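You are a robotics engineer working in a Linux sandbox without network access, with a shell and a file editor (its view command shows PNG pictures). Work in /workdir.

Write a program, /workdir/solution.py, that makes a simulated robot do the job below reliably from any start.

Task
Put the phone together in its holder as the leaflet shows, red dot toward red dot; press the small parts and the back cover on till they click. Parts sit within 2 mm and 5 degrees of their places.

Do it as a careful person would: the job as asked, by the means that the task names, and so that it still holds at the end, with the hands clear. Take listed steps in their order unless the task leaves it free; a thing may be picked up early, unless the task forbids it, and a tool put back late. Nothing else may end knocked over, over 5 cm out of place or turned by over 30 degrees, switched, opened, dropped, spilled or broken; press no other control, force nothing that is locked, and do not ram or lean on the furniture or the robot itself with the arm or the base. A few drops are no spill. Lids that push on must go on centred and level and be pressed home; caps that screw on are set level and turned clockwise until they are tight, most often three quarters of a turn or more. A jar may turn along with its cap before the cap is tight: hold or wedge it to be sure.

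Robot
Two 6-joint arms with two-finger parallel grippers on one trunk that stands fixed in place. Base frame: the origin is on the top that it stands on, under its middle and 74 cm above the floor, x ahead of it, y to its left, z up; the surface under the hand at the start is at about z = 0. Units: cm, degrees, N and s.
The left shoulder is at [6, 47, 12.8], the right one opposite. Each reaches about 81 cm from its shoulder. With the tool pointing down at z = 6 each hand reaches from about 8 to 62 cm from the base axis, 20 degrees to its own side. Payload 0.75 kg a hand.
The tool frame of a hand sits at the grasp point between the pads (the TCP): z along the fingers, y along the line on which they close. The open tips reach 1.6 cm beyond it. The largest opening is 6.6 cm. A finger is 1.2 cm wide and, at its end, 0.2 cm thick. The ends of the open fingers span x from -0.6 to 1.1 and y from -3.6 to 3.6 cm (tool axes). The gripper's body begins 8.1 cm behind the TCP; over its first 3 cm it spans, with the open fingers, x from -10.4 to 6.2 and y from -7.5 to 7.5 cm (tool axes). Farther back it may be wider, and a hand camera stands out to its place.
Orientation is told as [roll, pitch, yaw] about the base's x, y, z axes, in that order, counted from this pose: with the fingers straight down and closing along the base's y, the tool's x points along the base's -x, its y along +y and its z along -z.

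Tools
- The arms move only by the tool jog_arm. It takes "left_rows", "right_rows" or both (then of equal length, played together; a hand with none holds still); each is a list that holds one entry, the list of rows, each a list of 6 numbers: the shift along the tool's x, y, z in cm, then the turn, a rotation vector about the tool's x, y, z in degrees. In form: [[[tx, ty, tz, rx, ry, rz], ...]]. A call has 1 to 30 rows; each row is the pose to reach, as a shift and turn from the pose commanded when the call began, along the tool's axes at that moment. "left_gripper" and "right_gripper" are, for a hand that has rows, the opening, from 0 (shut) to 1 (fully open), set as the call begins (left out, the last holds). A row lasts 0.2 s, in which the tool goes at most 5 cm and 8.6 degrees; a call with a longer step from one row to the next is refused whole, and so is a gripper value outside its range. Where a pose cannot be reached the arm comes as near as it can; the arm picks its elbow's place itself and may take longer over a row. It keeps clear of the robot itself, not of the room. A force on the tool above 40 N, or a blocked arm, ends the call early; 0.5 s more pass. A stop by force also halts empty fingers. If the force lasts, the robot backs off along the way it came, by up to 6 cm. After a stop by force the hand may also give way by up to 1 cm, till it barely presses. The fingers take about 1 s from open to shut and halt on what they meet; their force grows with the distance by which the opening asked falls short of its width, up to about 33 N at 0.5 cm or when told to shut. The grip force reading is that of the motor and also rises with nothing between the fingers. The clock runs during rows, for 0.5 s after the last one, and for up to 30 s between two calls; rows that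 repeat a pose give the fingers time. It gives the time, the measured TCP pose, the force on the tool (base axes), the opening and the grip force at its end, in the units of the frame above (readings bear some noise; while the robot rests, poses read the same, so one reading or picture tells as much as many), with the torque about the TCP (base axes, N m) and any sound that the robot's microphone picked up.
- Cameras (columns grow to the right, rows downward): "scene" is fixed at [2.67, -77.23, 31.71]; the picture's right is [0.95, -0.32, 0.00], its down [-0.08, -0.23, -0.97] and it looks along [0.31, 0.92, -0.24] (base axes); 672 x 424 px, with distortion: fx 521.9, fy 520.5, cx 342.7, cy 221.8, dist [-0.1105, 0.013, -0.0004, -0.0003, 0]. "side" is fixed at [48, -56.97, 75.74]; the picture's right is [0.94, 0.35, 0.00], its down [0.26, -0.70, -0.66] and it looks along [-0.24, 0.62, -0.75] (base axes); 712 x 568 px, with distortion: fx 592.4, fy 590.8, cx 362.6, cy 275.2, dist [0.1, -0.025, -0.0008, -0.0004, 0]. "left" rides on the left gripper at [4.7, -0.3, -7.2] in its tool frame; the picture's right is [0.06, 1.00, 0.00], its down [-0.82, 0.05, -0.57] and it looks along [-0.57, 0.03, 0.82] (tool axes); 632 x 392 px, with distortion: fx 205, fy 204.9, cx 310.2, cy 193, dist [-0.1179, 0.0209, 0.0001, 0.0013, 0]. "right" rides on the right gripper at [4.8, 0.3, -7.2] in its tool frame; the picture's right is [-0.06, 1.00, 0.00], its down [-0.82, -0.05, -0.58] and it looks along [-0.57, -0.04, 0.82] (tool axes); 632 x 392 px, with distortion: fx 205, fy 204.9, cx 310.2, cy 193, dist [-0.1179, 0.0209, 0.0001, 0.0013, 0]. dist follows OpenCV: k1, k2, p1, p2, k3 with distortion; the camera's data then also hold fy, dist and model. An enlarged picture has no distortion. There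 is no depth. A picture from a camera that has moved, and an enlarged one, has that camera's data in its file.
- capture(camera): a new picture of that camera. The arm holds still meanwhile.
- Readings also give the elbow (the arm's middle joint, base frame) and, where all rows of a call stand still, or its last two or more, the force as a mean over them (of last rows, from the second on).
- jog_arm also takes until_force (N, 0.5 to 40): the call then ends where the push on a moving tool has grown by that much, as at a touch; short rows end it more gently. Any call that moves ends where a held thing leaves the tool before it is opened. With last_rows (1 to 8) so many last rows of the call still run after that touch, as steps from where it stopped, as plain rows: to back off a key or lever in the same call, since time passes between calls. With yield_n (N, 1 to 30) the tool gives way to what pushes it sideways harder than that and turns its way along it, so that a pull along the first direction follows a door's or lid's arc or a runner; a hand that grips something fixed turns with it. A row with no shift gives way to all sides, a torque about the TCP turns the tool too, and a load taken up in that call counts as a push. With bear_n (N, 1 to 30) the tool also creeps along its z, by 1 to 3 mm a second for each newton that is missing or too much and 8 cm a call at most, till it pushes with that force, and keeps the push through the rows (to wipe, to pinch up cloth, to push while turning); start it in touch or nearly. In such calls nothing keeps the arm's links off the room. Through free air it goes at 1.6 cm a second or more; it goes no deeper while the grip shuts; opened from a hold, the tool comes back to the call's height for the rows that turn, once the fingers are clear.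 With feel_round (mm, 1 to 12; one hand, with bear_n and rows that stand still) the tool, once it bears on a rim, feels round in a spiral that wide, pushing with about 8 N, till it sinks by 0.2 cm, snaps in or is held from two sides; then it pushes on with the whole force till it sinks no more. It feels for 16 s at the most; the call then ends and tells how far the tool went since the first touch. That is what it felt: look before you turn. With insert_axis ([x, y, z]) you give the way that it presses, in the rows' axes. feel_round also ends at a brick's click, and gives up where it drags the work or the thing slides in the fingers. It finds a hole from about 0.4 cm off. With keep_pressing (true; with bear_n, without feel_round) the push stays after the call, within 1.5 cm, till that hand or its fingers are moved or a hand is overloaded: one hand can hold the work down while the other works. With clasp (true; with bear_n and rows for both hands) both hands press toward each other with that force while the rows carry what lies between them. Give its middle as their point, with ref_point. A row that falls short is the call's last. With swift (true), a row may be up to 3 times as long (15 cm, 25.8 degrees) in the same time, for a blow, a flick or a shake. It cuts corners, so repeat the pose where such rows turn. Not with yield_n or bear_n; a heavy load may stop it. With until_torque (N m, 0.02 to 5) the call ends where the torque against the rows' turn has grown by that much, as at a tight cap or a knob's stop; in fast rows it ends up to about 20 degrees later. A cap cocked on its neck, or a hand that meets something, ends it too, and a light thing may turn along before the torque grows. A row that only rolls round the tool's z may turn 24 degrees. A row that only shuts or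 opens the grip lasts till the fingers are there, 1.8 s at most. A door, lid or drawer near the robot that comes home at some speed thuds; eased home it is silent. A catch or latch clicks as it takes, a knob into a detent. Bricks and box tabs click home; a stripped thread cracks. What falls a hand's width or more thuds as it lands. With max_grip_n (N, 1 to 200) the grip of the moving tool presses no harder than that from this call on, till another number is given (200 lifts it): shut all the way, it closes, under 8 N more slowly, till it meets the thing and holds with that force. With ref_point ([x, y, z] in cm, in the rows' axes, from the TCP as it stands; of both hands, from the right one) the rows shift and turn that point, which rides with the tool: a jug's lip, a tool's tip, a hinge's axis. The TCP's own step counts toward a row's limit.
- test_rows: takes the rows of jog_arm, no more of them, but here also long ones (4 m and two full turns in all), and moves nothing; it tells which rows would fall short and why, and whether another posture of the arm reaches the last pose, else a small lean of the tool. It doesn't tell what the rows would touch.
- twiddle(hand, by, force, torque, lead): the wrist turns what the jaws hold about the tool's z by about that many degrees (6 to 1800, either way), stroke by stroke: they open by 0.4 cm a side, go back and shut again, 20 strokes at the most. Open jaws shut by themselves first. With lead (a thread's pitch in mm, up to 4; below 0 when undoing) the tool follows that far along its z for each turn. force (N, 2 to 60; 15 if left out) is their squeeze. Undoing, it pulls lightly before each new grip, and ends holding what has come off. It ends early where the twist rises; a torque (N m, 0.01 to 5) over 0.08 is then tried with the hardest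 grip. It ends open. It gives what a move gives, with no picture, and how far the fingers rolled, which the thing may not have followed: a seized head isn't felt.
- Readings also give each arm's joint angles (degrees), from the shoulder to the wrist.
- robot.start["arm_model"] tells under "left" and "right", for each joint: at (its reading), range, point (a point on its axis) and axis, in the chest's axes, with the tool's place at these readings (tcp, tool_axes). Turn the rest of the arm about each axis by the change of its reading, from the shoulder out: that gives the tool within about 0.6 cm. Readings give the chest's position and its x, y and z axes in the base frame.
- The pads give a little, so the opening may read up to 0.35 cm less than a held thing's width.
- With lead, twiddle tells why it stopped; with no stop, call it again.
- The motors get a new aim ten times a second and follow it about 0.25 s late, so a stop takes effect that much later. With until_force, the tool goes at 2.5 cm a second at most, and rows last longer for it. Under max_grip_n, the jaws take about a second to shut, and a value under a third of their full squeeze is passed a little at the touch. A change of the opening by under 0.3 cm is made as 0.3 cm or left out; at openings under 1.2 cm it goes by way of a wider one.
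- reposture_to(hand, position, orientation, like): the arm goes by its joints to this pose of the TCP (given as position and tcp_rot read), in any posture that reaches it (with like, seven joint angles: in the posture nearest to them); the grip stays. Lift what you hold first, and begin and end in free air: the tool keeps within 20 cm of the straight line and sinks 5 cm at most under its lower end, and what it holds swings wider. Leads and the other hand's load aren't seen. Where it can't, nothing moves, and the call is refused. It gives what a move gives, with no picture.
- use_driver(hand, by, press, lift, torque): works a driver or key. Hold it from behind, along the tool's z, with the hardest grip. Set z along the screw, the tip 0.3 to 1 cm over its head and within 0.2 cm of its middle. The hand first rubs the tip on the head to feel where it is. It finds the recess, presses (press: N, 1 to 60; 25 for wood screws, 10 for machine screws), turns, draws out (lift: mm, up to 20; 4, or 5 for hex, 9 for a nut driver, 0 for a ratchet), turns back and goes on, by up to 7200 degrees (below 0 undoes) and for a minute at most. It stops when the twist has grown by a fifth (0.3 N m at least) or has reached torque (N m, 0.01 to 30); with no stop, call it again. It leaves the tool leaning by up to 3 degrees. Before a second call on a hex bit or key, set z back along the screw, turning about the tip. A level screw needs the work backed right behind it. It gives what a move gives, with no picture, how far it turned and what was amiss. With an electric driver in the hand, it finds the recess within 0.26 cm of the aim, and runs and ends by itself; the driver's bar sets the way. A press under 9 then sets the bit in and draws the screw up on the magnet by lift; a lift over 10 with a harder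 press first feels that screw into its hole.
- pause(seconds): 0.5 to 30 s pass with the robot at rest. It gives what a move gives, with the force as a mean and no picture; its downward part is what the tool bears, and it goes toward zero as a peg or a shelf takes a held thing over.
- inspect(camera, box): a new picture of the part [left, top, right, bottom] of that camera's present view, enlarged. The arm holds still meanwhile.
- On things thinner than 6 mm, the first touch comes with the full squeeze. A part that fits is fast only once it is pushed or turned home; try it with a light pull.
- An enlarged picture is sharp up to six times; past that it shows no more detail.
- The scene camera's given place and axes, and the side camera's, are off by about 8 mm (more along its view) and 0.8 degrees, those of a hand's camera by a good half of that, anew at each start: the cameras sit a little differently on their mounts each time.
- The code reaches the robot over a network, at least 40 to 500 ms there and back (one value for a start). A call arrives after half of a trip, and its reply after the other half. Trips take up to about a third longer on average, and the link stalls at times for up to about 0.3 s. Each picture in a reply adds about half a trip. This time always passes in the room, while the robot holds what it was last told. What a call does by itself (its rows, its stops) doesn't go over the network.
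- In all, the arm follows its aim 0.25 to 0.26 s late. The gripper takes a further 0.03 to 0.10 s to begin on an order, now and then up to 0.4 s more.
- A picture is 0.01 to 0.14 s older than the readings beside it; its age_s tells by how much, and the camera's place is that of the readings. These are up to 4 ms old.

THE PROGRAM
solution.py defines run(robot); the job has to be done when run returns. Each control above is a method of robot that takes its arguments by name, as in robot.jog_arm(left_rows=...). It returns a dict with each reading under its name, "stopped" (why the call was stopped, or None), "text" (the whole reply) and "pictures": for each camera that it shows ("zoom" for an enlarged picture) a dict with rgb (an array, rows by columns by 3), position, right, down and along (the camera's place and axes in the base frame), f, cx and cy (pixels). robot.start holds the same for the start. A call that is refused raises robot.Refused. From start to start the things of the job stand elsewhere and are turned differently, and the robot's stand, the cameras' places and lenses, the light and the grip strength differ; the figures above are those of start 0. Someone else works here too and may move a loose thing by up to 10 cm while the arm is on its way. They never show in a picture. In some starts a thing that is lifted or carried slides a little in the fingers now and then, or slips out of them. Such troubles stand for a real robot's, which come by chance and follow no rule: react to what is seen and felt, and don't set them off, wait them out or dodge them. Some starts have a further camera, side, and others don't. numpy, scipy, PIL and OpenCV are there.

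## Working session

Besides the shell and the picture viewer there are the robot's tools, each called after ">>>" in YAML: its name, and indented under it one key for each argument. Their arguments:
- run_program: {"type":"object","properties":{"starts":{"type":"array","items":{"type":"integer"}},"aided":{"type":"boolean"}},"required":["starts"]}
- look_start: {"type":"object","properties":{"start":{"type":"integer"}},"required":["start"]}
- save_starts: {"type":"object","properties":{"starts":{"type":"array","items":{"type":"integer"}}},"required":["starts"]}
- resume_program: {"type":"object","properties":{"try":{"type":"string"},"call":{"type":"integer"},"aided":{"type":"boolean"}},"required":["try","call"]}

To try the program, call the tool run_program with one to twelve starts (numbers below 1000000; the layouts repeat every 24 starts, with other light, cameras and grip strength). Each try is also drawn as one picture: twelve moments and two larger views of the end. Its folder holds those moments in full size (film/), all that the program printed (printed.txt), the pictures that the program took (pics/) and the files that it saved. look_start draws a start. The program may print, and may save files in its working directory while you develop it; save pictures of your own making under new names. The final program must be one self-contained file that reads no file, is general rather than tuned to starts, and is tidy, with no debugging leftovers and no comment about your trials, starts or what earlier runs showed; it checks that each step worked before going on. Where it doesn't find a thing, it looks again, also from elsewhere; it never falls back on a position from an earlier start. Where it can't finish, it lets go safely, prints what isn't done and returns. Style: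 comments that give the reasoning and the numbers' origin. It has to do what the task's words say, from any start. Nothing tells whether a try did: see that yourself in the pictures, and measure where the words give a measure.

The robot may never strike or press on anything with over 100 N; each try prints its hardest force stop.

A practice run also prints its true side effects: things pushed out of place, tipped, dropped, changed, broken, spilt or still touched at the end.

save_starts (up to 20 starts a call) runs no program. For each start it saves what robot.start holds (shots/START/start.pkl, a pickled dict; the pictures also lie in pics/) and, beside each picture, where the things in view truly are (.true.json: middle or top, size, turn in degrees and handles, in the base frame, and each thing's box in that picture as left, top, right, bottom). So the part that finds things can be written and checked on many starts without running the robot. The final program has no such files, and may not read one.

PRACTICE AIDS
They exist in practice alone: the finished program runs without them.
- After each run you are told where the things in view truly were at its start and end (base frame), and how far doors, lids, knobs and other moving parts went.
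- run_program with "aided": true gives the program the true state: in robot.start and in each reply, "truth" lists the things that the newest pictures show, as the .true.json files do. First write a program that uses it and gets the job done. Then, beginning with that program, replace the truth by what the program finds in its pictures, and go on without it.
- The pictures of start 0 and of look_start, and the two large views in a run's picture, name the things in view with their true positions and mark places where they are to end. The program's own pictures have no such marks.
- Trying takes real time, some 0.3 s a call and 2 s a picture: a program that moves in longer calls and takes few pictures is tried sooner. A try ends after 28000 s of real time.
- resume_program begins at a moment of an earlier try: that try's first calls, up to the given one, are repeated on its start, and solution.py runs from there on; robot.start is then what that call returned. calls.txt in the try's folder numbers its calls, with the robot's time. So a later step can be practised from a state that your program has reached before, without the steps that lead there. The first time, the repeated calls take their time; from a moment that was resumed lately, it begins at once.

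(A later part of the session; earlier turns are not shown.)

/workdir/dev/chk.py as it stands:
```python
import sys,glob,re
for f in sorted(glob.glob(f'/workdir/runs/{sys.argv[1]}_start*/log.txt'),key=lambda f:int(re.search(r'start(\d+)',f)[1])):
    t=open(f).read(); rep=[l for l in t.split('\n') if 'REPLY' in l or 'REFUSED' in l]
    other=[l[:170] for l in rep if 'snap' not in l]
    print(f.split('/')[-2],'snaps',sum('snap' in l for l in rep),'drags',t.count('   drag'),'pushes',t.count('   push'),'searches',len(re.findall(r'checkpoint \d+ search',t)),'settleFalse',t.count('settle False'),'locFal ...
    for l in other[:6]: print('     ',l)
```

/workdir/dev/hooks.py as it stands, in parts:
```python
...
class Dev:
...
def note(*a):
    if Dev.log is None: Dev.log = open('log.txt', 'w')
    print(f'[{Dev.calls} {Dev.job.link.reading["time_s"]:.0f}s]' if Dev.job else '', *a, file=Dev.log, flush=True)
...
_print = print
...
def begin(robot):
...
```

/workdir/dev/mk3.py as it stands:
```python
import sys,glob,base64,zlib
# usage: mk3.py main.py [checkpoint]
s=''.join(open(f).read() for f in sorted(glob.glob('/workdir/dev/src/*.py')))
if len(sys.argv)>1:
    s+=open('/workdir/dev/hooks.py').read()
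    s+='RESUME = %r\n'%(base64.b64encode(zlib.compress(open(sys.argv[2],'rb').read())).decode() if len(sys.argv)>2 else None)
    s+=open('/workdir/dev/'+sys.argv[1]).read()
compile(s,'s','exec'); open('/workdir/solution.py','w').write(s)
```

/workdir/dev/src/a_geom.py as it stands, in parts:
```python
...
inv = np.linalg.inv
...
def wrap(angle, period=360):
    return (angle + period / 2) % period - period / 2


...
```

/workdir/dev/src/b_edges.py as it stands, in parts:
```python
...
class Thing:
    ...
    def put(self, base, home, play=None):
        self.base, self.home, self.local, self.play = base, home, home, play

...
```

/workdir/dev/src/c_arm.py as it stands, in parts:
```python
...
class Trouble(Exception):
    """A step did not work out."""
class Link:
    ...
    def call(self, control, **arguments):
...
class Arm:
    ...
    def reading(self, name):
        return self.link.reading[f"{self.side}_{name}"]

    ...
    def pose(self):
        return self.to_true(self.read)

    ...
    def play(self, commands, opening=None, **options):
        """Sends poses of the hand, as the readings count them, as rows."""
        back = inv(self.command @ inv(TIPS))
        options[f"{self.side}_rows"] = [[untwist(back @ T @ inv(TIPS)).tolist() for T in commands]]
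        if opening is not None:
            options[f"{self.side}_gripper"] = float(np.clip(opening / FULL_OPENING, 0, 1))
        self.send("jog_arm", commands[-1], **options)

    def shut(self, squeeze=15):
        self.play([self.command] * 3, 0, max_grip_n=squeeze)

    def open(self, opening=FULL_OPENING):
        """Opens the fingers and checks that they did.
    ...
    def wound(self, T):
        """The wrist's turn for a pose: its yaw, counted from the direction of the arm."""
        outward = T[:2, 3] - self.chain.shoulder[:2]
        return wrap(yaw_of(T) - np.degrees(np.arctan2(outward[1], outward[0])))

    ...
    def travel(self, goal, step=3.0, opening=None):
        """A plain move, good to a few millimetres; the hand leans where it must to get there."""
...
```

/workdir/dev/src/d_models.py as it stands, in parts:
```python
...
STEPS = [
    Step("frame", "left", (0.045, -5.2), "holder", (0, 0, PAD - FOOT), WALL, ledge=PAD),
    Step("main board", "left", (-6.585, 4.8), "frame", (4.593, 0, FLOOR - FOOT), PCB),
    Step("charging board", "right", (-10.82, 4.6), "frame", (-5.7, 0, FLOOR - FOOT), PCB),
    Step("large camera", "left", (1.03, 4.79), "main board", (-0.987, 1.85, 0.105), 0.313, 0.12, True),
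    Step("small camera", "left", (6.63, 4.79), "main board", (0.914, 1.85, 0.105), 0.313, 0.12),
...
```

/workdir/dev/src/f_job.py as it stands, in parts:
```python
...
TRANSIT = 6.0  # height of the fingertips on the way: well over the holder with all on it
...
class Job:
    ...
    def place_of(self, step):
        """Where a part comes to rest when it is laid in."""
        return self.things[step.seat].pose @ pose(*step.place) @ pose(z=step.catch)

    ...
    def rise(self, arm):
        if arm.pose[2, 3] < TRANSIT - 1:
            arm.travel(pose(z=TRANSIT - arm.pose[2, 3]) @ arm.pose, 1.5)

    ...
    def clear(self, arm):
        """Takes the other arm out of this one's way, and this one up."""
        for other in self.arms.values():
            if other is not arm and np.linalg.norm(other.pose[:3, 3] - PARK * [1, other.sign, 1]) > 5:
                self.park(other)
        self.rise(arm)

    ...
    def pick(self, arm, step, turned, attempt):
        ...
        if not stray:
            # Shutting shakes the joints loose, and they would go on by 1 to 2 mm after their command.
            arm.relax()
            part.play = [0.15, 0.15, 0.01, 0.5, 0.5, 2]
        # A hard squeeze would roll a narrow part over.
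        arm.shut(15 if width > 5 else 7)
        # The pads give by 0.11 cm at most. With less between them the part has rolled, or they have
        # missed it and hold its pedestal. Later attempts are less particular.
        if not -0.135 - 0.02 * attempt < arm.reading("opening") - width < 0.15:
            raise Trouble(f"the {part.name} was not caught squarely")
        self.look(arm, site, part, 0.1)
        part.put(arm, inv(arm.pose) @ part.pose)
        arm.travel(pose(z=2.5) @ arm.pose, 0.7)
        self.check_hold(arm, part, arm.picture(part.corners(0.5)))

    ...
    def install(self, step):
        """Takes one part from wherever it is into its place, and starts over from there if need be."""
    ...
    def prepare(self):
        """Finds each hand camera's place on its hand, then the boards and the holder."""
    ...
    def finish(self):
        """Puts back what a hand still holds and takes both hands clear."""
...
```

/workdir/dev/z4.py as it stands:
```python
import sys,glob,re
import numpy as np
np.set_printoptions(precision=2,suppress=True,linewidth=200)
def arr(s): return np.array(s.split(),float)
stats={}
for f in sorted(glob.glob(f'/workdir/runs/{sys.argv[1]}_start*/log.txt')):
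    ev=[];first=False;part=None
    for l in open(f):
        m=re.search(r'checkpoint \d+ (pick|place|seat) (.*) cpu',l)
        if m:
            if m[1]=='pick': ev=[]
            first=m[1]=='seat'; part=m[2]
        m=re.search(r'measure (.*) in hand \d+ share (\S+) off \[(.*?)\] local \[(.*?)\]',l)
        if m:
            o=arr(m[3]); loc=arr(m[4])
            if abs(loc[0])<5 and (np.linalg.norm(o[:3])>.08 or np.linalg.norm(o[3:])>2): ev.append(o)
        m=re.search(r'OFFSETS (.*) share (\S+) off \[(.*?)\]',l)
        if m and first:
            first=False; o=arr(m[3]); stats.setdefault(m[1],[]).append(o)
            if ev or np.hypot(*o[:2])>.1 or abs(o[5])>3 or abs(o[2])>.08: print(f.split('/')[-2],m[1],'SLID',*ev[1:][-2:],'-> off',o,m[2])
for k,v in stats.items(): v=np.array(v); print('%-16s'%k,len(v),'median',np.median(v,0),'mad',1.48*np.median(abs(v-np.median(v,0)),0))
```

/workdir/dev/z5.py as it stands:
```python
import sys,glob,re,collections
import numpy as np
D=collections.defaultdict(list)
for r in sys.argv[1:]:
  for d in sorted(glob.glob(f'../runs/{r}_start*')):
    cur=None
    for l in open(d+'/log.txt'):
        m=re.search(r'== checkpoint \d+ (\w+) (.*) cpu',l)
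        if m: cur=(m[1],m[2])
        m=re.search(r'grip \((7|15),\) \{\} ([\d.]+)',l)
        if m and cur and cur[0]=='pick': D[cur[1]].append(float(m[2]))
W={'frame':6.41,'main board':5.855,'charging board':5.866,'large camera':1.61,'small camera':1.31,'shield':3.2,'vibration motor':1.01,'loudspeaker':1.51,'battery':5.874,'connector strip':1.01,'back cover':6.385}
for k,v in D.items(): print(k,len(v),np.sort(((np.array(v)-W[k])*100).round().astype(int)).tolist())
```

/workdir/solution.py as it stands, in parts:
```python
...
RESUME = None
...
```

```bash
cd /workdir/dev; cp -r src src_v12; python3 chk.py 110; python3 z5.py 110; python3 z4.py 110 | cut -c1-200 | head -40; grep -n "connector strip" -A14 ../runs/110_start71/log.txt | grep -v trace | cut -c1-220 | sed -n 1,60p
```

```text
110_start67 snaps 7 drags 0 pushes 7 searches 1 settleFalse 0 locFalse 4
      [70 94s]    REPLY jog_arm stopped in row 7 (left hand): the held thing left the tool; the commanded pose is now the measured one ['stopped in row 7 (left hand): the held 
110_start68 snaps 7 drags 0 pushes 7 searches 0 settleFalse 0 locFalse 4
110_start69 snaps 7 drags 0 pushes 7 searches 0 settleFalse 0 locFalse 4
110_start70 snaps 7 drags 0 pushes 7 searches 0 settleFalse 0 locFalse 4
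110_start71 snaps 7 drags 0 pushes 7 searches 0 settleFalse 0 locFalse 4
110_start72 snaps 7 drags 0 pushes 7 searches 0 settleFalse 0 locFalse 4
110_start73 snaps 7 drags 0 pushes 7 searches 0 settleFalse 0 locFalse 4
110_start74 snaps 7 drags 0 pushes 7 searches 0 settleFalse 0 locFalse 4
110_start75 snaps 7 drags 0 pushes 7 searches 0 settleFalse 0 locFalse 4
110_start76 snaps 7 drags 0 pushes 7 searches 0 settleFalse 0 locFalse 4
110_start77 snaps 7 drags 0 pushes 7 searches 0 settleFalse 0 locFalse 4
110_start78 snaps 7 drags 0 pushes 7 searches 0 settleFalse 0 locFalse 4
frame 13 [-7, -7, -6, -6, -5, -5, -4, -4, -4, -4, -4, -4, -4]
main board 12 [-8, -6, -6, -6, -6, -6, -6, -6, -5, -5, -5, -4]
charging board 12 [-10, -9, -8, -7, -7, -7, -7, -6, -6, -6, -5, -5]
large camera 12 [-7, -7, -7, -7, -6, -6, -5, -5, -4, -4, -4, -3]
small camera 12 [-7, -7, -7, -7, -6, -6, -5, -5, -5, -5, -4, -4]
shield 12 [-2, -1, -1, -1, 0, 0, 0, 0, 1, 1, 2, 2]
vibration motor 12 [-10, -10, -10, -10, -9, -9, -9, -9, -8, -8, -7, -7]
loudspeaker 12 [-7, -7, -7, -7, -7, -6, -6, -6, -5, -5, -5, -5]
battery 12 [-11, -11, -10, -10, -10, -9, -9, -9, -9, -8, -7, -7]
connector strip 13 [-15, -13, -9, -9, -9, -9, -8, -7, -7, -7, -7, -7, -7]
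back cover 12 [-8, -8, -8, -8, -6, -6, -6, -6, -5, -5, -5, -4]
110_start67 small camera SLID [-0.02  0.   -0.2  -0.04 -0.13 -0.14] -> off [-0.   -0.01  0.    0.01 -0.   -0.12] 1.00
110_start67 shield SLID [ 0.    0.01 -0.25 -1.47  0.11  0.11] -> off [-0.   -0.01  0.02  0.4  -0.01 -0.07] 1.00
110_start67 connector strip SLID [ 0.01  0.   -0.21  0.25  0.25 -0.04] -> off [-0.04 -0.01 -0.    0.01  0.13  0.18] 0.97
110_start68 loudspeaker SLID [0.   0.   0.03 0.73 1.9  0.14] -> off [ 0.01 -0.    0.    0.03 -0.09 -0.37] 1.00
110_start69 loudspeaker SLID [ 0.   -0.    0.05 -0.53  3.29 -0.15] -> off [ 0.    0.01 -0.   -0.01 -0.07 -0.06] 1.00
110_start70 vibration motor SLID [-0.   -0.04  0.02 -6.86 -0.09 -0.17] -> off [0.02 0.02 0.   0.13 0.1  0.38] 0.99
110_start75 connector strip SLID [ 0.01 -0.    0.05  9.01  0.09 -0.29] -> off [-0.   -0.02 -0.    0.07  0.2  -0.24] 0.98
frame            12 median [ 0.01  0.   -0.01  0.09 -0.03  0.01] mad [0.02 0.01 0.01 0.06 0.03 0.09]
main board       12 median [-0.01  0.03 -0.01 -0.01  0.17  0.12] mad [0.01 0.01 0.01 0.16 0.06 0.17]
charging board   12 median [-0.01 -0.01 -0.01 -0.2  -0.17  0.01] mad [0.01 0.02 0.   0.16 0.15 0.26]
large camera     12 median [ 0.01 -0.01  0.    0.1  -0.01  0.05] mad [0.01 0.01 0.   0.07 0.04 0.27]
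small camera     12 median [-0.01  0.    0.   -0.01 -0.04  0.03] mad [0.01 0.01 0.   0.04 0.05 0.29]
shield           12 median [ 0.   -0.01  0.02  0.44 -0.01  0.24] mad [0.01 0.01 0.   0.04 0.06 0.23]
vibration motor  12 median [ 0.01  0.    0.    0.01 -0.01 -0.16] mad [0.01 0.01 0.   0.04 0.06 0.27]
loudspeaker      12 median [ 0.01  0.01  0.    0.01 -0.07 -0.04] mad [0.01 0.01 0.   0.03 0.08 0.53]
battery          12 median [ 0.01  0.    0.   -0.44 -0.07  0.03] mad [0.02 0.01 0.   0.33 0.05 0.07]
connector strip  12 median [ 0.01 -0.03  0.   -0.03  0.11 -0.08] mad [0.02 0.02 0.   0.04 0.04 0.18]
back cover       12 median [ 0.01 -0.02 -0.02 -0.08 -0.03 -0.01] mad [0.02 0.02 0.   0.11 0.04 0.1 ]
424:[820 1152s] == checkpoint 820 pick connector strip cpu 12
425-[825 1159s]   locate right right True 180 share 1.00 shift [ 0.18  0.31 -0.09] turn [-2.04 -0.95  1.57]
426:[825 1159s]   measure connector strip in right 181 share 1.00 off [-0.   -0.01  0.    0.   -0.   -0.09] local [5.2  2.19 1.4 ]
427-[828 1163s]   look right right 182 share 1.00 shift [ 0.19  0.35 -0.1 ] turn [-2.07 -0.84  1.72] z 2.72 | conn 1.00 [ 0 -1  0]
428-[831 1166s]   settle True 3 calls [0.1  0.15] {} z 1.92 miss [-0.01 -0.01 -0.  ] [ 0.1  0.1 -0.2] F [0.2, 0.8, -0.4]
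430-[833 1167s]   look right right 183 share 1.00 shift [ 0.18  0.37 -0.08] turn [-2.08 -0.83  1.77] z 1.95 | conn 1.00 [ 0  0 -1]
431-[835 1169s]   settle True 2 calls [0.12 0.15] {} z 1.22 miss [0.07 0.01 0.02] [ 0.  -0.1  0.1] F [3.1, 1.4, -0.8]
433-[837 1171s]   settle True 2 calls [0.1  0.06] {'lane': None} z 0.70 miss [-0.   -0.01 -0.02] [ 0.   0.1 -0. ] F [-1.1, -0.2, 0.1]
435-[839 1174s]   grip (7,) {} 0.86 18.5
436:[839 1174s] !! PRINT Trying again, since the connector strip was not caught squarely.
437-[841 1178s]   grip (1.6600000000000001,) {} 1.67 0.0
438:[842 1180s] == checkpoint 842 pick connector strip cpu 12
439-[846 1183s]   locate right right True 184 share 1.00 shift [ 0.07  0.34 -0.04] turn [-2.13 -1.66  1.3 ]
440:[846 1183s]   measure connector strip in right 185 share 1.00 off [ 0.   -0.    0.    0.    0.    0.08] local [5.2  2.19 1.4 ]
441-[849 1186s]   look right right 186 share 1.00 shift [ 0.09  0.36 -0.09] turn [-2.2  -1.64  1.53] z 2.81 | conn 1.00 [ 0 -3  2]
442-[851 1189s]   settle True 2 calls [0.1  0.15] {} z 1.93 miss [ 0.09 -0.    0.03] [-0.3 -0.   0. ] F [4.4, 1.0, -1.4]
444-[853 1190s]   look right right 187 share 1.00 shift [ 0.06  0.35 -0.08] turn [-2.19 -1.62  1.55] z 1.99 | conn 1.00 [ 0 -4  1]
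445-[854 1191s]   settle True 1 calls [0.12 0.15] {} z 1.22 miss [0.05 0.03 0.05] [ 0.1 -0.   0.1] F [0.9, -0.1, 1.3]
447-[857 1194s]   settle True 3 calls [0.1  0.06] {'lane': None} z 0.70 miss [ 0.07 -0.02  0.06] [-0.   0.1  0.1] F [2.0, 0.2, -0.8]
449-[859 1197s]   grip (7,) {} 0.92 17.3
450-[861 1198s]   look right right 188 share 1.00 shift [ 0.05  0.35 -0.08] turn [-2.19 -1.6   1.56] z 0.74 | conn 1.00 [ 0 -4  3]
451:[864 1202s]   measure connector strip in hand 189 share 1.00 off [-0.   -0.    0.    0.05 -0.08  0.01] local [-0.03 -0.01 -0.66]
452:[864 1202s] == checkpoint 864 place connector strip cpu 12
453-[869 1209s]   locate right holder True 190 share 0.88 shift [ 0.51 -0.86 -0.17] turn [-1.45 -1.21 -2.04]
454:[870 1209s]   measure connector strip in hand 191 share 0.92 off [ 0.   -0.    0.    0.03 -0.09 -0.01] local [-0.04 -0.01 -0.66]
455:[873 1213s]   measure connector strip in hand 192 share 0.93 off [ 0.01 -0.    0.    0.02 -0.13 -0.  ] local [-0.05 -0.01 -0.66]
456-[873 1213s]   look right holder 193 share 0.92 shift [ 0.47 -0.9  -0.18] turn [-1.29 -1.6  -2.07] z 3.99 | fram 0.98 [ 4 -2 -1] | main 0.60 [ 3 -4  1] | char 0.00 [ 1 -1 -1]
457-[874 1214s]   settle True 1 calls [0.1  0.15] {} z 3.10 miss [ 0.03 -0.01  0.05] [-0.1  0.1 -0.1] F [0.7, 0.5, 1.9]
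459:[876 1215s]   measure connector strip in hand 194 share 0.92 off [ 0.01 -0.   -0.    0.03 -0.03  0.03] local [-0.04 -0.01 -0.66]
460-[876 1215s]   look right holder 195 share 0.89 shift [ 0.44 -0.89 -0.2 ] turn [-1.31 -1.65 -2.04] z 3.10 | fram 0.95 [ 4 -2 -1] | main 0.62 [ 3 -4  1] | char 0.00 [ 1 -1 -1]
461-[888 1235s]   settle True 12 calls [0.03 0.07 0.26] {'lane': 0.05} z 2.80 miss [ 0.   -0.01  0.  ] [ 0.1  0.  -0.2] F [-0.5, -0.4, 0.6]
463:[890 1236s]   measure connector strip in hand 196 share 0.94 off [ 0.01 -0.    0.    0.04 -0.09 -0.02] local [-0.04 -0.01 -0.66]
464-[890 1236s]   look right holder 197 share 0.89 shift [ 0.43 -0.89 -0.18] turn [-1.32 -1.66 -2.04] z 2.86 | fram 0.95 [ 4 -2 -2] | main 0.65 [ 3 -4  1] | char 0.08 [ 1 -1 -1]
465-[904 1249s]   settle True 14 calls [0.03 0.07 0.26] {'lane': 0.05} z 2.80 miss [0.01 0.02 0.  ] [ 0. -0. -0.] F [-0.3, 0.0, -0.6]
467:[906 1250s]   measure connector strip in hand 198 share 0.97 off [ 0.01  0.    0.    0.04 -0.11 -0.  ] local [-0.05 -0.01 -0.66]
468-[906 1250s]   look right holder 199 share 0.90 shift [ 0.43 -0.9  -0.18] turn [-1.32 -1.67 -2.02] z 2.81 | fram 0.95 [ 4 -2 -2] | main 0.65 [ 3 -4  1] | char 0.00 [ 1 -1 -1]
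469-[907 1252s]   grip (2.42,) {} 2.4 0.1
470-[909 1256s]   grip () {} 6.56 0.0
471:[909 1256s] == checkpoint 909 seat connector strip cpu 12
472-[911 1257s]   look right holder 200 share 0.87 shift [ 0.42 -0.87 -0.19] turn [-1.35 -2.02 -1.99] z 4.11 | fram 0.90 [ 4 -3  0] | main 0.56 [ 2 -3  0] | char 0.70 [ 3 -4 -1] | conn 0.97 [0 0 0]
473:[911 1257s]   measure connector strip in frame 201 share 0.98 off [ 0.03 -0.03 -0.   -0.05  0.08 -0.06] local [-1.07  0.26  0.78]
474:[911 1257s]   OFFSETS connector strip share 0.98 off [ 0.03 -0.03 -0.   -0.05  0.08 -0.06]
475-[915 1262s]   locate right holder True 202 share 0.76 shift [-0.46 -0.76 -0.57] turn [-1.42  0.03 -0.32]
476-[918 1266s]   look right holder 203 share 0.84 shift [-0.48 -0.68 -0.51] turn [-1.4  -0.07 -0.23] z 4.24 | fram 0.74 [-1 -2  0] | main 0.48 [ 2 -4 -1] | char 0.00 [0 0 0] | shie 1.00 [1 0 2]
477-[919 1270s]   grip () {} 0.0 20.5
478-[920 1271s]   settle True 1 calls [0.1  0.15] {} z 3.46 miss [0.05 0.05 0.14] [-0.1 -0.1  0.2] F [0.8, 0.7, 2.1]
480-[933 1308s]   settle True 13 calls [0.07 0.08] {'lane': 0.1} z 3.08 miss [0.04 0.02 0.08] [-0.1 -0.2 -0.3] F [0.3, -0.4, 0.7]
482-[937 1316s]   locate left holder True 204 share 0.41 shift [ 0.47 -0.33  0.09] turn [-0.24  3.51 -0.1 ]
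483-[940 1319s]   look left holder 205 share 0.82 shift [ 0.42 -0.27  0.05] turn [-0.22  3.37  0.11] z 4.50 | fram 0.69 [ 1 -3  0] | main 0.47 [ 0 -1  1] | char 0.65 [ 2 -4  0] | conn 0.72 [ 0 -4  0]
484-[941 1324s]   grip () {} 0.0 20.2
485-[947 1329s]   settle True 6 calls [0.1  0.15] {} z 3.67 miss [0.05 0.01 0.04] [ 0.1 -0.  -0. ] F [-1.5, 0.4, 0.8]
487-[960 1369s]   settle True 13 calls [0.07 0.08] {'lane': 0.1} z 3.29 miss [-0.01 -0.03  0.07] [-0.  -0.1 -0.2] F [-0.8, 0.6, 0.7]
--
493:[977 1394s]   measure connector strip in frame 208 share 0.96 off [ 0.04 -0.04 -0.03 -0.08 -1.05  0.6 ] local [-1.05  0.25  0.75]
494:[977 1394s]   OFFSETS connector strip share 0.96 off [ 0.04 -0.04 -0.03 -0.08 -1.05  0.6 ]
495:[977 1394s] !! PRINT connector strip 977
496-[977 1394s] == checkpoint 977 pick back cover cpu 14
497-[981 1397s]   locate right holder True 209 share 0.82 shift [ 0.37 -0.89 -0.19] turn [-1.41 -2.15 -1.99]
498-[984 1401s]   look right holder 210 share 0.88 shift [ 0.41 -0.88 -0.2 ] turn [-1.37 -2.12 -1.9 ] z 4.24 | fram 0.89 [ 1 -3  0] | main 0.79 [ 3 -5  2] | char 0.53 [ 3 -4  0]
499-[989 1408s]   locate right right True 211 share 0.97 shift [ 0.06  0.13 -0.13] turn [-1.54 -1.64  1.79]
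```

View /workdir/runs/110_start71/film.png

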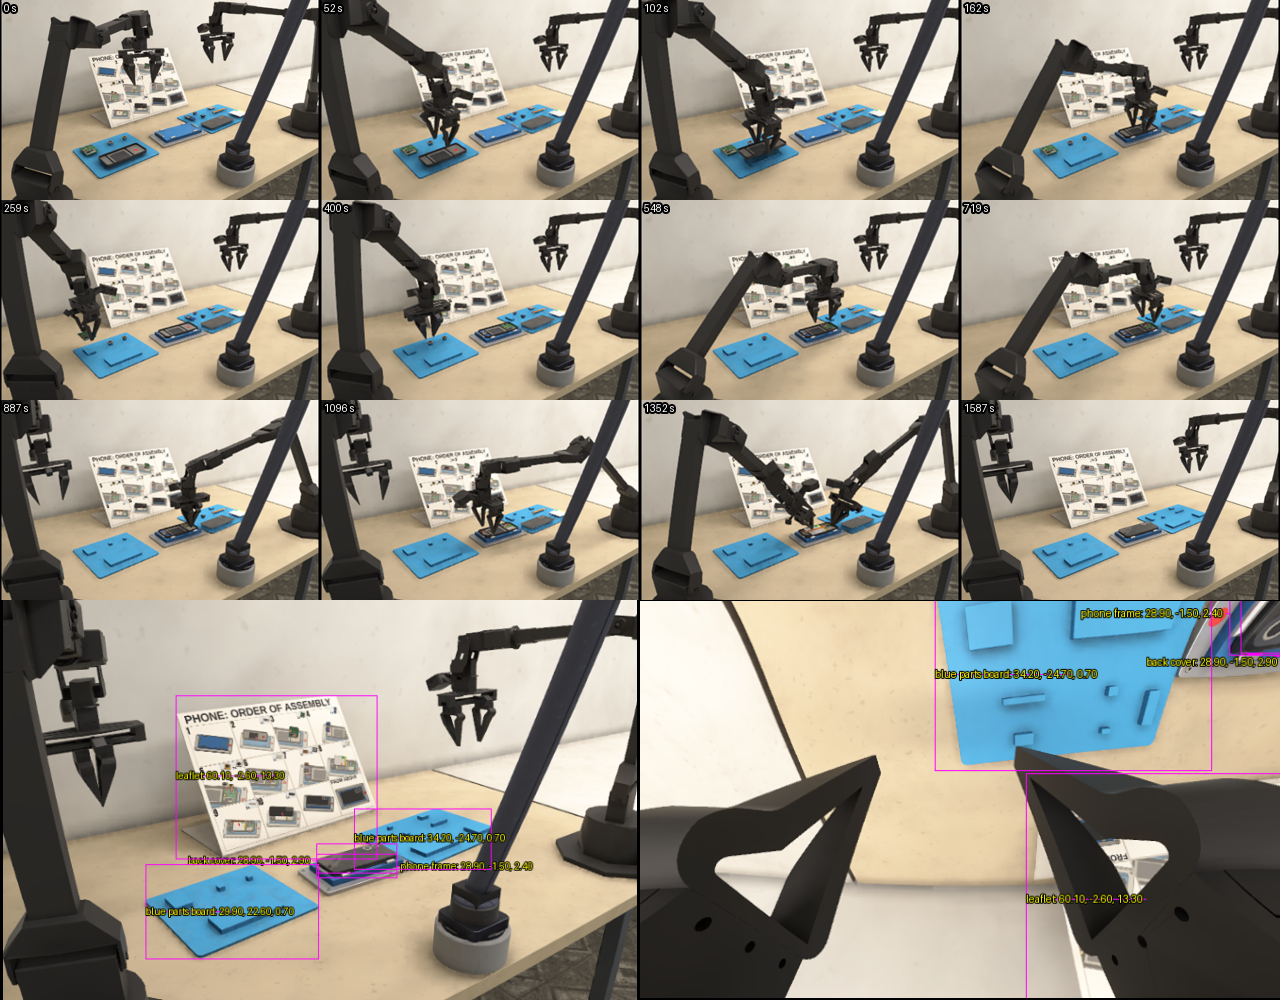

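```bash
cd /workdir/dev; sed -i 's/if not -0.135 - 0.02 \* attempt/if not -0.125 - 0.02 * attempt/' src/f_job.py; for f in ../runs/{9[5-9],10[0-5],110}_start*/log.txt; do if grep -q -E "left the tool|slipped out" $f; then echo $f; grep -n -E -B3 "REPLY.*left the tool|PRINT.*slipped out" $f | grep -v trace | cut -c1-170 | head -5; grep -A60 -E "left the tool|slipped out" $f | grep -E "measure .* in (hand|None)|checkpoint" | sed -n 1,4p | cut -c1-170; fi; done 2>/dev/null | head -100
```

```text
../runs/104_start33/log.txt
399-[786 923s]   look right right 167 share 1.00 shift [ 0.69 -0.33 -0.12] turn [ 3.2   0.37 -3.6 ] z 0.74 | batt 1.00 [-3  5  0]
400-[789 927s]   measure battery in hand 168 share 1.00 off [-0.   -0.    0.    0.06  0.05 -0.02] local [ 0.08 -0.01 -0.66]
401-[789 927s] == checkpoint 789 place battery cpu 10
402:[791 930s]    REPLY jog_arm stopped in row 4 (right hand): the held thing left the tool; the commanded pose is now the measured one ['stopped in row 4 (right hand): t
[793 935s] == checkpoint 793 search battery cpu 10
[798 940s]   measure battery in hand 169 share 1.00 off [ 0.02 -0.11  0.17 -0.2   0.73  1.19] local [ 24.65 -29.03   1.57]
[798 940s]   measure battery in hand 170 share 0.51 off [-0.02  0.11  0.18  0.25 -0.62  1.2 ] local [ 24.65 -29.03   1.58]
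[798 940s] == checkpoint 798 pick battery cpu 11
../runs/105_start58/log.txt
416-[808 1222s]   look right right 174 share 0.90 shift [ 0.27 -0.05  0.13] turn [ 2.48  1.62 -2.19] z 0.54 | conn 0.89 [-4  3  2]
417-[811 1226s]   measure connector strip in hand 175 share 0.87 off [ 0.    0.   -0.    0.02 -0.03 -0.06] local [ 0.15 -0.05 -0.86]
418-[811 1226s] == checkpoint 811 place connector strip cpu 11
419:[813 1232s]    REPLY jog_arm stopped in row 9 (right hand): the held thing left the tool; the commanded pose is now the measured one ['stopped in row 9 (right hand): 
[814 1235s] == checkpoint 814 search connector strip cpu 11
[819 1240s]   measure connector strip in hand 176 share 1.00 off [ -0.28   0.03   0.6   -1.31 -16.81   0.71] local [22.87 -6.3   2.  ]
[819 1240s]   measure connector strip in hand 177 share 1.00 off [ 0.28 -0.03  0.6   1.31 16.81  0.71] local [22.87 -6.3   2.  ]
[819 1240s] == checkpoint 819 pick connector strip cpu 12
../runs/105_start61/log.txt
418-[760 1104s]   measure connector strip in hand 176 share 0.38 off [ 0.05  0.01  0.   -0.01 -0.32 -0.51] local [-0.15 -0.01 -0.53]
419-[760 1104s] !! PRINT Trying again, since the connector strip is not seen well in the fingers.
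420-[762 1108s] == checkpoint 762 place connector strip cpu 12
421:[763 1111s]    REPLY jog_arm stopped in row 7 (right hand): the held thing left the tool; the commanded pose is now the measured one ['stopped in row 7 (right hand): 
[764 1114s] == checkpoint 764 search connector strip cpu 12
[769 1119s]   measure connector strip in hand 177 share 0.36 off [ 0.   -0.03 -0.03  0.01 -0.01  2.79] local [21.82 -9.9   0.17]
[769 1119s]   measure connector strip in hand 178 share 0.36 off [-0.    0.03 -0.03 -0.01  0.01  2.79] local [21.82 -9.9   0.17]
[770 1119s]   measure connector strip in hand 179 share 0.28 off [-0.15  0.03  0.24  0.01  0.07  0.92] local [22.98 -7.66  2.94]
../runs/105_start62/log.txt
32-[70 93s]   look left left 11 share 0.99 shift [ 0.11  0.16 -0.07] turn [-0.95 -0.14  0.34] z 0.76 | fram 0.99 [-2  1 -2]
33-[73 96s]   measure frame in hand 12 share 1.00 off [-0.   -0.   -0.    0.03 -0.   -0.  ] local [-0.04 -0.   -0.64]
34-[73 96s] == checkpoint 73 place frame cpu 2
35:[74 98s]    REPLY jog_arm stopped in row 4 (left hand): the held thing left the tool; the commanded pose is now the measured one ['stopped in row 4 (left hand): the he
[76 103s] == checkpoint 76 search frame cpu 2
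[81 108s]   measure frame in hand 13 share 0.99 off [-0.28 -0.21  1.36  0.6   0.47  1.8 ] local [22.85 21.07  1.56]
[81 108s]   measure frame in hand 14 share 0.52 off [ 0.13  0.11  0.05 -0.71 -0.47  1.82] local [23.01 20.98  0.25]
[81 108s] == checkpoint 81 pick frame cpu 3
../runs/105_start66/log.txt
396-[816 1255s]   look right right 162 share 1.00 shift [ 0.27 -0.54 -0.17] turn [-1.57  1.98 -0.12] z 1.05 | batt 1.00 [0 7 0]
397-[819 1260s]   measure battery in hand 163 share 1.00 off [-0.01  0.   -0.    0.09  0.11 -0.03] local [-0.4  -0.01 -0.35]
398-[819 1260s] == checkpoint 819 place battery cpu 12
399:[821 1265s]    REPLY jog_arm stopped in row 8 (right hand): the held thing left the tool; the commanded pose is now the measured one ['stopped in row 8 (right hand): 
[823 1271s] == checkpoint 823 search battery cpu 12
[828 1277s]   measure battery in hand 164 share 1.00 off [ 0.02  0.04  0.79 -0.22 -0.02 -0.18] local [22.23 -7.54  2.19]
[828 1277s]   measure battery in hand 165 share 0.55 off [-0.02 -0.04  0.81  0.12  0.14 -0.17] local [22.24 -7.55  2.21]
[828 1277s] == checkpoint 828 pick battery cpu 14
../runs/110_start67/log.txt
31-[67 91s]   grip (15,) {} 6.37 12.3
32-[69 92s]   look left left 11 share 0.99 shift [ 0.32  0.07 -0.1 ] turn [-0.21  0.13  0.65] z 0.77 | fram 0.99 [-5  1  0]
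33:[70 94s]    REPLY jog_arm stopped in row 7 (left hand): the held thing left the tool; the commanded pose is now the measured one ['stopped in row 7 (left hand): the he
[73 101s] == checkpoint 73 search frame cpu 2
[78 107s]   measure frame in hand 12 share 0.99 off [-0.14  0.07  1.35 -0.78  0.54 -0.44] local [16.94 25.26  1.55]
[78 107s]   measure frame in hand 13 share 0.42 off [ 0.01 -0.08  0.39  0.26  0.02 -0.18] local [16.86 25.15  0.59]
[78 107s] == checkpoint 78 pick frame cpu 2
```

```bash
cd /workdir/dev; cat > r8.py <<'E'
def print(*a, **k):
    if 'file' in k: _print(*a, **k)
    else: note('!! PRINT', *a)
rng=np.random.default_rng()
_place=Job.place
Dev.todrop=set()
def place(self, arm, step):
    if step.name in Dev.todrop:
        Dev.todrop.remove(step.name); part=self.things[step.name]
        self.clear(arm); a=arm.pose; b=self.place_of(step)@inv(part.local); f=rng.uniform(.1,.85)
        turn=wrap(arm.wound(b)-arm.wound(a),10000)
        at=lambda s: pose(*(a[:2,3]+s*(b-a)[:2,3]),TRANSIT,s*turn)@pose(*-a[:3,3])@a
        arm.travel(at(f)); w=arm.reading('opening'); d=(b-a)[:2,3]; d=d/np.linalg.norm(d)
        c=arm.command
        try: arm.play([pose(*d*2.5*i)@c for i in (1,)], min(6.6,w+.6)); self.link.call('pause',seconds=1.0); arm.shut()
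        except Trouble: arm.shut()
        note('FORCED DROP',step.name,'%.2f'%f,part.pose[:3,3]); Dev.f=f
        raise Trouble('forced drop')
    return _place(self,arm,step)
Job.place=place
def run(robot):
    job=begin(robot); out=[]
    Dev.todrop={s.name for s in STEPS[3:]}|{STEPS[i].name for i in range(3) if rng.random()<.25}
    if RESUME is None: job.prepare(); job.done=0
    for step in STEPS[job.done:]:
        c=Dev.calls; forced=step.name in Dev.todrop
        try: job.install(step); ok=True
        except Trouble as t:
            ok=False; note('GAVE UP',step.name)
            try:
                a=job.arms[step.board]; job.rise(a); a.open()
            except Trouble: pass
            job.things[step.name].put(None,pose(0,0,-20))
        if forced: out.append('%s %s %d'%(step.name[:7],'ok' if ok else 'FAIL',Dev.calls-c))
        job.done+=1
        if not ok and job.done<=3: break
    _print(' | '.join(out))
    job.finish()
E
python3 mk3.py r8.py
```

```text
(no output)
```

>>> run_program:
  starts: [0,1,2,3,4,5,6,7]

```text
start 0: the program ran to its end; ended at 699 s after 453 calls; force stops 0; side effects: none; picture: runs/111_start0/film.png
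truly, at the start (base frame, cm): phone frame middle [28.1, 29.3, 1.8], turned -79.0 degrees; main board middle [36.6, 37.7, 1.5], turned -79.0 degrees; charging board middle [33.8, -10.2, 1.6], turned -84.0 degrees; phone battery middle [25.6, -30.5, 1.6], turned -84.0 degrees; large camera middle [38.1, 30.3, 1.6], turned -79.0 degrees; small camera middle [39.1, 24.8, 1.6], turned -79.0 degrees; loudspeaker middle [32.0, -15.8, 1.6], turned -84.0 degrees; vibration motor middle [36.8, -15.3, 1.6], turned -84.0 degrees; board shield middle [37.8, -25.9, 1.4], turned -84.0 degrees; connector strip middle [33.0, -26.3, 1.3], turned -84.0 degrees; back cover middle [24.2, -16.8, 1.5], turned -84.0 degrees; blue parts board middle [30.3, -21.4, 0.7], turned -84.0 degrees; blue parts board middle [33.2, 30.4, 0.7], turned -79.0 degrees; leaflet middle [62.0, 4.0, 13.3], turned -87.0 degrees
truly, at the end (base frame, cm): phone frame middle [29.1, 8.5, 2.7], turned -91.0 degrees; main board middle [28.9, 3.9, 2.6], turned -92.0 degrees; charging board middle [29.0, 7.8, 2.7], turned -91.0 degrees; phone battery middle [25.6, -30.5, 1.6], turned -84.0 degrees; large camera middle [38.1, 30.3, 1.6], turned -79.0 degrees; small camera middle [39.1, 24.8, 1.6], turned -79.0 degrees; loudspeaker middle [32.0, -15.8, 1.6], turned -84.0 degrees; vibration motor middle [36.8, -15.3, 1.6], turned -84.0 degrees; board shield middle [37.8, -25.9, 1.4], turned -84.0 degrees; connector strip middle [33.0, -26.3, 1.3], turned -84.0 degrees; back cover middle [24.2, -16.8, 1.5], turned -84.0 degrees; blue parts board middle [33.2, 30.4, 0.7], turned -79.0 degrees; blue parts board middle [30.3, -21.4, 0.7], turned -84.0 degrees; leaflet middle [62.0, 4.0, 13.3], turned -87.0 degrees
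chargin FAIL 246

start 1: the program ran to its end; ended at 2816 s after 2218 calls; force stops 0; side effects: none; picture: runs/111_start1/film.png
truly, at the start (base frame, cm): phone frame middle [19.6, 24.6, 1.8], turned -57.0 degrees; main board middle [24.4, 35.6, 1.5], turned -57.0 degrees; charging board middle [40.3, -18.6, 1.6], turned -101.0 degrees; phone battery middle [26.7, -35.9, 1.6], turned -101.0 degrees; large camera middle [28.6, 29.2, 1.6], turned -57.0 degrees; small camera middle [31.6, 24.5, 1.6], turned -57.0 degrees; loudspeaker middle [36.9, -23.5, 1.6], turned -101.0 degrees; vibration motor middle [41.7, -24.4, 1.6], turned -101.0 degrees; board shield middle [39.7, -34.8, 1.4], turned -101.0 degrees; connector strip middle [35.0, -33.9, 1.3], turned -101.0 degrees; back cover middle [29.2, -22.3, 1.5], turned -101.0 degrees; blue parts board middle [24.0, 27.4, 0.7], turned -57.0 degrees; blue parts board middle [33.8, -28.4, 0.7], turned -101.0 degrees; leaflet middle [61.9, -7.0, 13.3], turned -86.0 degrees
truly, at the end (base frame, cm): phone frame middle [28.9, -1.5, 2.4], turned -90.0 degrees; main board middle [35.1, -12.7, 0.7], turned -90.0 degrees; charging board middle [28.8, 4.2, 2.5], turned -90.0 degrees; phone battery middle [28.9, -0.5, 2.4], turned -90.0 degrees; large camera middle [36.9, -11.7, 0.7], turned -90.0 degrees; small camera middle [30.3, 17.8, 0.2], turned -24.0 degrees; loudspeaker middle [37.2, -9.9, 0.2], turned 62.0 degrees; vibration motor middle [30.4, 4.1, 2.6], turned -90.0 degrees; board shield middle [33.5, -12.4, 1.0], turned -90.0 degrees; connector strip middle [29.1, -0.9, 2.4], turned -90.0 degrees; back cover middle [28.9, -1.5, 2.9], turned -90.0 degrees; blue parts board middle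 [33.7, -28.4, 0.7], turned -100.0 degrees; blue parts board middle [23.7, 27.9, 0.7], turned -58.0 degrees; leaflet middle [61.9, -7.0, 13.3], turned -86.0 degrees
main bo ok 347 | large c ok 131 | small c FAIL 320 | shield ok 145 | vibrati ok 211 | loudspe FAIL 177 | battery ok 157 | connect FAIL 328 | back co ok 232

start 2: the program ran to its end; ended at 3079 s after 2666 calls; force stops 2, the hardest at 40 N; side effects: none; picture: runs/111_start2/film.png
truly, at the start (base frame, cm): phone frame middle [26.2, 28.5, 1.8], turned -114.0 degrees; main board middle [38.0, 30.5, 1.5], turned -114.0 degrees; charging board middle [33.2, -15.9, 1.6], turned -115.0 degrees; phone battery middle [15.8, -29.3, 1.6], turned -115.0 degrees; large camera middle [35.0, 23.6, 1.6], turned -114.0 degrees; small camera middle [32.7, 18.4, 1.6], turned -114.0 degrees; loudspeaker middle [28.8, -19.8, 1.6], turned -115.0 degrees; vibration motor middle [33.1, -21.9, 1.6], turned -115.0 degrees; board shield middle [28.7, -31.5, 1.4], turned -115.0 degrees; connector strip middle [24.3, -29.5, 1.3], turned -115.0 degrees; back cover middle [21.6, -16.8, 1.5], turned -115.0 degrees; blue parts board middle [24.5, -23.8, 0.7], turned -115.0 degrees; leaflet middle [58.3, 12.4, 13.3], turned -95.0 degrees; blue parts board middle [31.0, 26.4, 0.7], turned -114.0 degrees
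truly, at the end (base frame, cm): phone frame middle [28.9, 3.5, 2.4], turned -90.0 degrees; main board middle [28.9, -1.3, 2.3], turned -91.0 degrees; charging board middle [28.9, 9.2, 2.4], turned -90.0 degrees; phone battery middle [29.0, 4.6, 2.5], turned -90.0 degrees; large camera middle [30.8, -0.3, 2.5], turned -91.0 degrees; small camera middle [31.0, -1.1, 2.9], turned -97.0 degrees; loudspeaker middle [27.5, 9.1, 2.5], turned -88.0 degrees; vibration motor middle [30.5, 9.1, 2.5], turned -90.0 degrees; board shield middle [27.2, -6.6, 0.8], turned -116.0 degrees; connector strip middle [27.5, -11.6, 1.0], turned -95.0 degrees; back cover middle [28.9, 3.5, 3.1], turned -90.0 degrees; blue parts board middle [31.0, 26.4, 0.7], turned -114.0 degrees; blue parts board middle [24.4, -23.9, 0.7], turned -115.0 degrees; leaflet middle [58.3, 12.4, 13.3], turned -95.0 degrees
large c ok 115 | small c FAIL 275 | shield FAIL 260 | vibrati ok 155 | loudspe ok 143 | battery ok 114 | connect FAIL 180 | back co FAIL 1032

start 3: the program ran to its end; ended at 2298 s after 1987 calls; force stops 0; side effects: none; picture: runs/111_start3/film.png
truly, at the start (base frame, cm): phone frame middle [28.8, 25.7, 1.8], turned -73.0 degrees; main board middle [36.4, 34.9, 1.5], turned -73.0 degrees; charging board middle [41.7, -21.5, 1.6], turned -99.0 degrees; phone battery middle [28.8, -39.2, 1.6], turned -99.0 degrees; large camera middle [38.6, 27.7, 1.6], turned -73.0 degrees; small camera middle [40.3, 22.3, 1.6], turned -73.0 degrees; loudspeaker middle [38.6, -26.5, 1.6], turned -99.0 degrees; vibration motor middle [43.3, -27.2, 1.6], turned -99.0 degrees; board shield middle [41.7, -37.7, 1.4], turned -99.0 degrees; connector strip middle [37.0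, -37.0, 1.3], turned -99.0 degrees; back cover middle [30.8, -25.5, 1.5], turned -99.0 degrees; leaflet middle [59.8, -0.5, 13.3], turned -91.0 degrees; blue parts board middle [35.6, -31.5, 0.7], turned -99.0 degrees; blue parts board middle [33.7, 27.2, 0.7], turned -73.0 degrees
truly, at the end (base frame, cm): phone frame middle [28.9, -1.5, 2.4], turned -90.0 degrees; main board middle [28.8, -6.2, 2.4], turned -90.0 degrees; charging board middle [28.9, 4.1, 2.4], turned -90.0 degrees; phone battery middle [28.9, -0.4, 2.5], turned -90.0 degrees; large camera middle [36.2, 2.9, 0.2], turned -131.0 degrees; small camera middle [30.7, -7.1, 2.6], turned 89.0 degrees; loudspeaker middle [27.5, 4.1, 2.5], turned -90.0 degrees; vibration motor middle [34.4, -5.4, 0.8], turned -131.0 degrees; board shield middle [31.3, -19.1, 0.6], turned -103.0 degrees; connector strip middle [32.2, -30.0, 0.7], turned -106.0 degrees; back cover middle [28.9, -1.5, 2.9], turned -90.0 degrees; blue parts board middle [33.5, -31.6, 0.7], turned -97.0 degrees; blue parts board middle [33.6, 27.2, 0.7], turned -73.0 degrees; leaflet middle [59.8, -0.5, 13.3], turned -91.0 degrees
frame ok 166 | large c FAIL 102 | small c ok 186 | shield FAIL 226 | vibrati FAIL 275 | loudspe ok 117 | battery ok 101 | connect FAIL 374 | back co ok 153

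start 4: the program ran to its end; ended at 612 s after 537 calls; force stops 0; side effects: none; picture: runs/111_start4/film.png
truly, at the start (base frame, cm): phone frame middle [18.9, 24.5, 1.8], turned -72.0 degrees; main board middle [26.4, 33.8, 1.5], turned -72.0 degrees; charging board middle [34.7, -18.6, 1.6], turned -102.0 degrees; phone battery middle [20.8, -35.6, 1.6], turned -102.0 degrees; large camera middle [28.7, 26.6, 1.6], turned -72.0 degrees; small camera middle [30.4, 21.3, 1.6], turned -72.0 degrees; loudspeaker middle [31.3, -23.4, 1.6], turned -102.0 degrees; vibration motor middle [36.0, -24.4, 1.6], turned -102.0 degrees; board shield middle [33.8, -34.8, 1.4], turned -102.0 degrees; connector strip middle [29.1, -33.8, 1.3], turned -102.0 degrees; back cover middle [23.6, -22.1, 1.5], turned -102.0 degrees; blue parts board middle [28.0, -28.3, 0.7], turned -102.0 degrees; leaflet middle [57.8, -11.7, 13.3], turned -100.0 degrees; blue parts board middle [23.8, 26.1, 0.7], turned -72.0 degrees
truly, at the end (base frame, cm): phone frame middle [28.9, -1.5, 2.4], turned -90.0 degrees; main board middle [28.9, -6.1, 2.4], turned -90.0 degrees; charging board middle [32.4, -14.2, 0.2], turned 70.0 degrees; phone battery middle [20.8, -35.6, 1.6], turned -102.0 degrees; large camera middle [28.7, 26.6, 1.6], turned -72.0 degrees; small camera middle [30.4, 21.3, 1.6], turned -72.0 degrees; loudspeaker middle [31.3, -23.4, 1.6], turned -102.0 degrees; vibration motor middle [36.0, -24.4, 1.6], turned -102.0 degrees; board shield middle [33.8, -34.8, 1.4], turned -102.0 degrees; connector strip middle [29.1, -33.8, 1.3], turned -102.0 degrees; back cover middle [23.6, -22.1, 1.5], turned -102.0 degrees; blue parts board middle [28.0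, -28.3, 0.7], turned -102.0 degrees; blue parts board middle [23.8, 26.1, 0.7], turned -72.0 degrees; leaflet middle [57.8, -11.7, 13.3], turned -100.0 degrees
chargin FAIL 339

start 5: the program ran to its end; ended at 2937 s after 2013 calls; force stops 0; side effects: none; picture: runs/111_start5/film.png
truly, at the start (base frame, cm): phone frame middle [22.7, 25.7, 1.8], turned -90.0 degrees; main board middle [32.6, 32.3, 1.5], turned -90.0 degrees; charging board middle [24.7, -13.7, 1.6], turned -108.0 degrees; phone battery middle [8.9, -28.9, 1.6], turned -108.0 degrees; large camera middle [32.7, 24.7, 1.6], turned -90.0 degrees; small camera middle [32.7, 19.1, 1.6], turned -90.0 degrees; loudspeaker middle [20.7, -18.0, 1.6], turned -108.0 degrees; vibration motor middle [25.3, -19.5, 1.6], turned -108.0 degrees; board shield middle [22.0, -29.6, 1.4], turned -108.0 degrees; connector strip middle [17.4, -28.1, 1.3], turned -108.0 degrees; back cover middle [13.3, -15.8, 1.5], turned -108.0 degrees; blue parts board middle [27.9, 25.7, 0.7], turned -90.0 degrees; leaflet middle [52.9, -9.7, 13.3], turned -83.0 degrees; blue parts board middle [16.9, -22.5, 0.7], turned -108.0 degrees
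truly, at the end (base frame, cm): phone frame middle [23.9, 3.5, 2.4], turned -90.0 degrees; main board middle [23.9, -1.1, 2.4], turned -90.0 degrees; charging board middle [23.9, 9.1, 2.4], turned -90.0 degrees; phone battery middle [23.9, 4.6, 2.5], turned -90.0 degrees; large camera middle [25.7, -0.1, 2.6], turned -90.0 degrees; small camera middle [32.1, 14.1, 0.7], turned -19.0 degrees; loudspeaker middle [26.0, -8.5, 0.8], turned -42.0 degrees; vibration motor middle [25.5, 9.1, 2.5], turned -91.0 degrees; board shield middle [22.3, -0.8, 2.5], turned -91.0 degrees; connector strip middle [24.2, 4.6, 2.6], turned -89.0 degrees; back cover middle [23.9, 3.5, 2.9], turned -90.0 degrees; blue parts board middle [27.8, 26.0, 0.7], turned -90.0 degrees; blue parts board middle [16.9, -22.4, 0.7], turned -108.0 degrees; leaflet middle [60.3, -11.2, 13.3], turned -90.0 degrees
frame ok 174 | large c ok 148 | small c FAIL 507 | shield ok 130 | vibrati ok 227 | loudspe FAIL 230 | battery ok 91 | connect ok 167 | back co ok 163

start 6: the program ran to its end; ended at 4199 s after 3095 calls; force stops 0; side effects: none; picture: runs/111_start6/film.png
truly, at the start (base frame, cm): phone frame middle [26.7, 29.3, 1.8], turned -103.0 degrees; main board middle [37.9, 33.5, 1.5], turned -103.0 degrees; charging board middle [27.6, -16.0, 1.6], turned -61.0 degrees; phone battery middle [28.0, -37.9, 1.6], turned -61.0 degrees; large camera middle [36.2, 26.1, 1.6], turned -103.0 degrees; small camera middle [35.0, 20.6, 1.6], turned -103.0 degrees; loudspeaker middle [28.1, -21.9, 1.6], turned -61.0 degrees; vibration motor middle [32.3, -19.6, 1.6], turned -61.0 degrees; board shield middle [37.4, -28.9, 1.4], turned -61.0 degrees; connector strip middle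 [33.2, -31.2, 1.3], turned -61.0 degrees; back cover middle [21.4, -25.8, 1.5], turned -61.0 degrees; blue parts board middle [28.8, -27.7, 0.7], turned -61.0 degrees; leaflet middle [55.7, 4.7, 13.3], turned -89.0 degrees; blue parts board middle [31.8, 28.1, 0.7], turned -103.0 degrees
truly, at the end (base frame, cm): phone frame middle [28.9, 3.5, 2.4], turned -90.0 degrees; main board middle [28.9, -1.2, 2.4], turned -90.0 degrees; charging board middle [28.9, 9.1, 2.4], turned -90.0 degrees; phone battery middle [28.8, 4.5, 2.5], turned -90.0 degrees; large camera middle [30.8, -0.2, 2.6], turned -90.0 degrees; small camera middle [30.8, -2.1, 2.6], turned -90.0 degrees; loudspeaker middle [27.5, 9.0, 2.5], turned -86.0 degrees; vibration motor middle [30.5, 9.0, 2.5], turned -90.0 degrees; board shield middle [27.3, -0.8, 2.5], turned -90.0 degrees; connector strip middle [29.4, 4.5, 2.8], turned -90.0 degrees; back cover middle [28.9, 3.4, 3.1], turned -90.0 degrees; blue parts board middle [31.7, 28.2, 0.7], turned -103.0 degrees; blue parts board middle [28.6, -27.6, 0.7], turned -61.0 degrees; leaflet middle [55.7, 4.7, 13.3], turned -89.0 degrees
frame ok 156 | large c ok 153 | small c ok 135 | shield ok 128 | vibrati ok 129 | loudspe ok 917 | battery ok 120 | connect FAIL 448 | back co FAIL 555

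start 7: the program ran to its end; ended at 2079 s after 1812 calls; force stops 0; side effects: none; picture: runs/111_start7/film.png
truly, at the start (base frame, cm): phone frame middle [19.1, 27.2, 1.8], turned -102.0 degrees; main board middle [30.3, 31.5, 1.5], turned -102.0 degrees; charging board middle [37.3, -15.1, 1.6], turned -88.0 degrees; phone battery middle [27.9, -34.9, 1.6], turned -88.0 degrees; large camera middle [28.6, 24.1, 1.6], turned -102.0 degrees; small camera middle [27.5, 18.6, 1.6], turned -102.0 degrees; loudspeaker middle [35.1, -20.6, 1.6], turned -88.0 degrees; vibration motor middle [39.9, -20.4, 1.6], turned -88.0 degrees; board shield middle [40.3, -31.0, 1.4], turned -88.0 degrees; connector strip middle [35.5, -31.2, 1.3], turned -88.0 degrees; back cover middle [27.4, -21.1, 1.5], turned -88.0 degrees; blue parts board middle [33.1, -26.1, 0.7], turned -88.0 degrees; blue parts board middle [24.2, 26.0, 0.7], turned -102.0 degrees; leaflet middle [56.5, -11.6, 13.3], turned -87.0 degrees
truly, at the end (base frame, cm): phone frame middle [28.9, -1.5, 2.4], turned -90.0 degrees; main board middle [28.8, -6.1, 2.4], turned -90.0 degrees; charging board middle [28.9, 4.2, 2.4], turned -90.0 degrees; phone battery middle [28.9, -0.4, 2.5], turned -90.0 degrees; large camera middle [30.7, -5.1, 2.6], turned -90.0 degrees; small camera middle [30.7, -7.0, 2.6], turned -90.0 degrees; loudspeaker middle [35.2, -18.5, 0.7], turned 94.0 degrees; vibration motor middle [38.0, -12.8, 0.7], turned 64.0 degrees; board shield middle [32.7, -21.2, 0.6], turned -99.0 degrees; connector strip middle [30.7, -18.7, 0.7], turned -100.0 degrees; back cover middle [28.9, -1.5, 2.9], turned -90.0 degrees; blue parts board middle [32.9, -26.2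, 0.7], turned -89.0 degrees; blue parts board middle [24.3, 26.2, 0.7], turned -102.0 degrees; leaflet middle [65.4, -14.3, 13.3], turned -90.0 degrees
main bo ok 242 | large c ok 104 | small c ok 122 | shield FAIL 118 | vibrati FAIL 328 | loudspe FAIL 159 | battery ok 103 | connect FAIL 275 | back co ok 153
```

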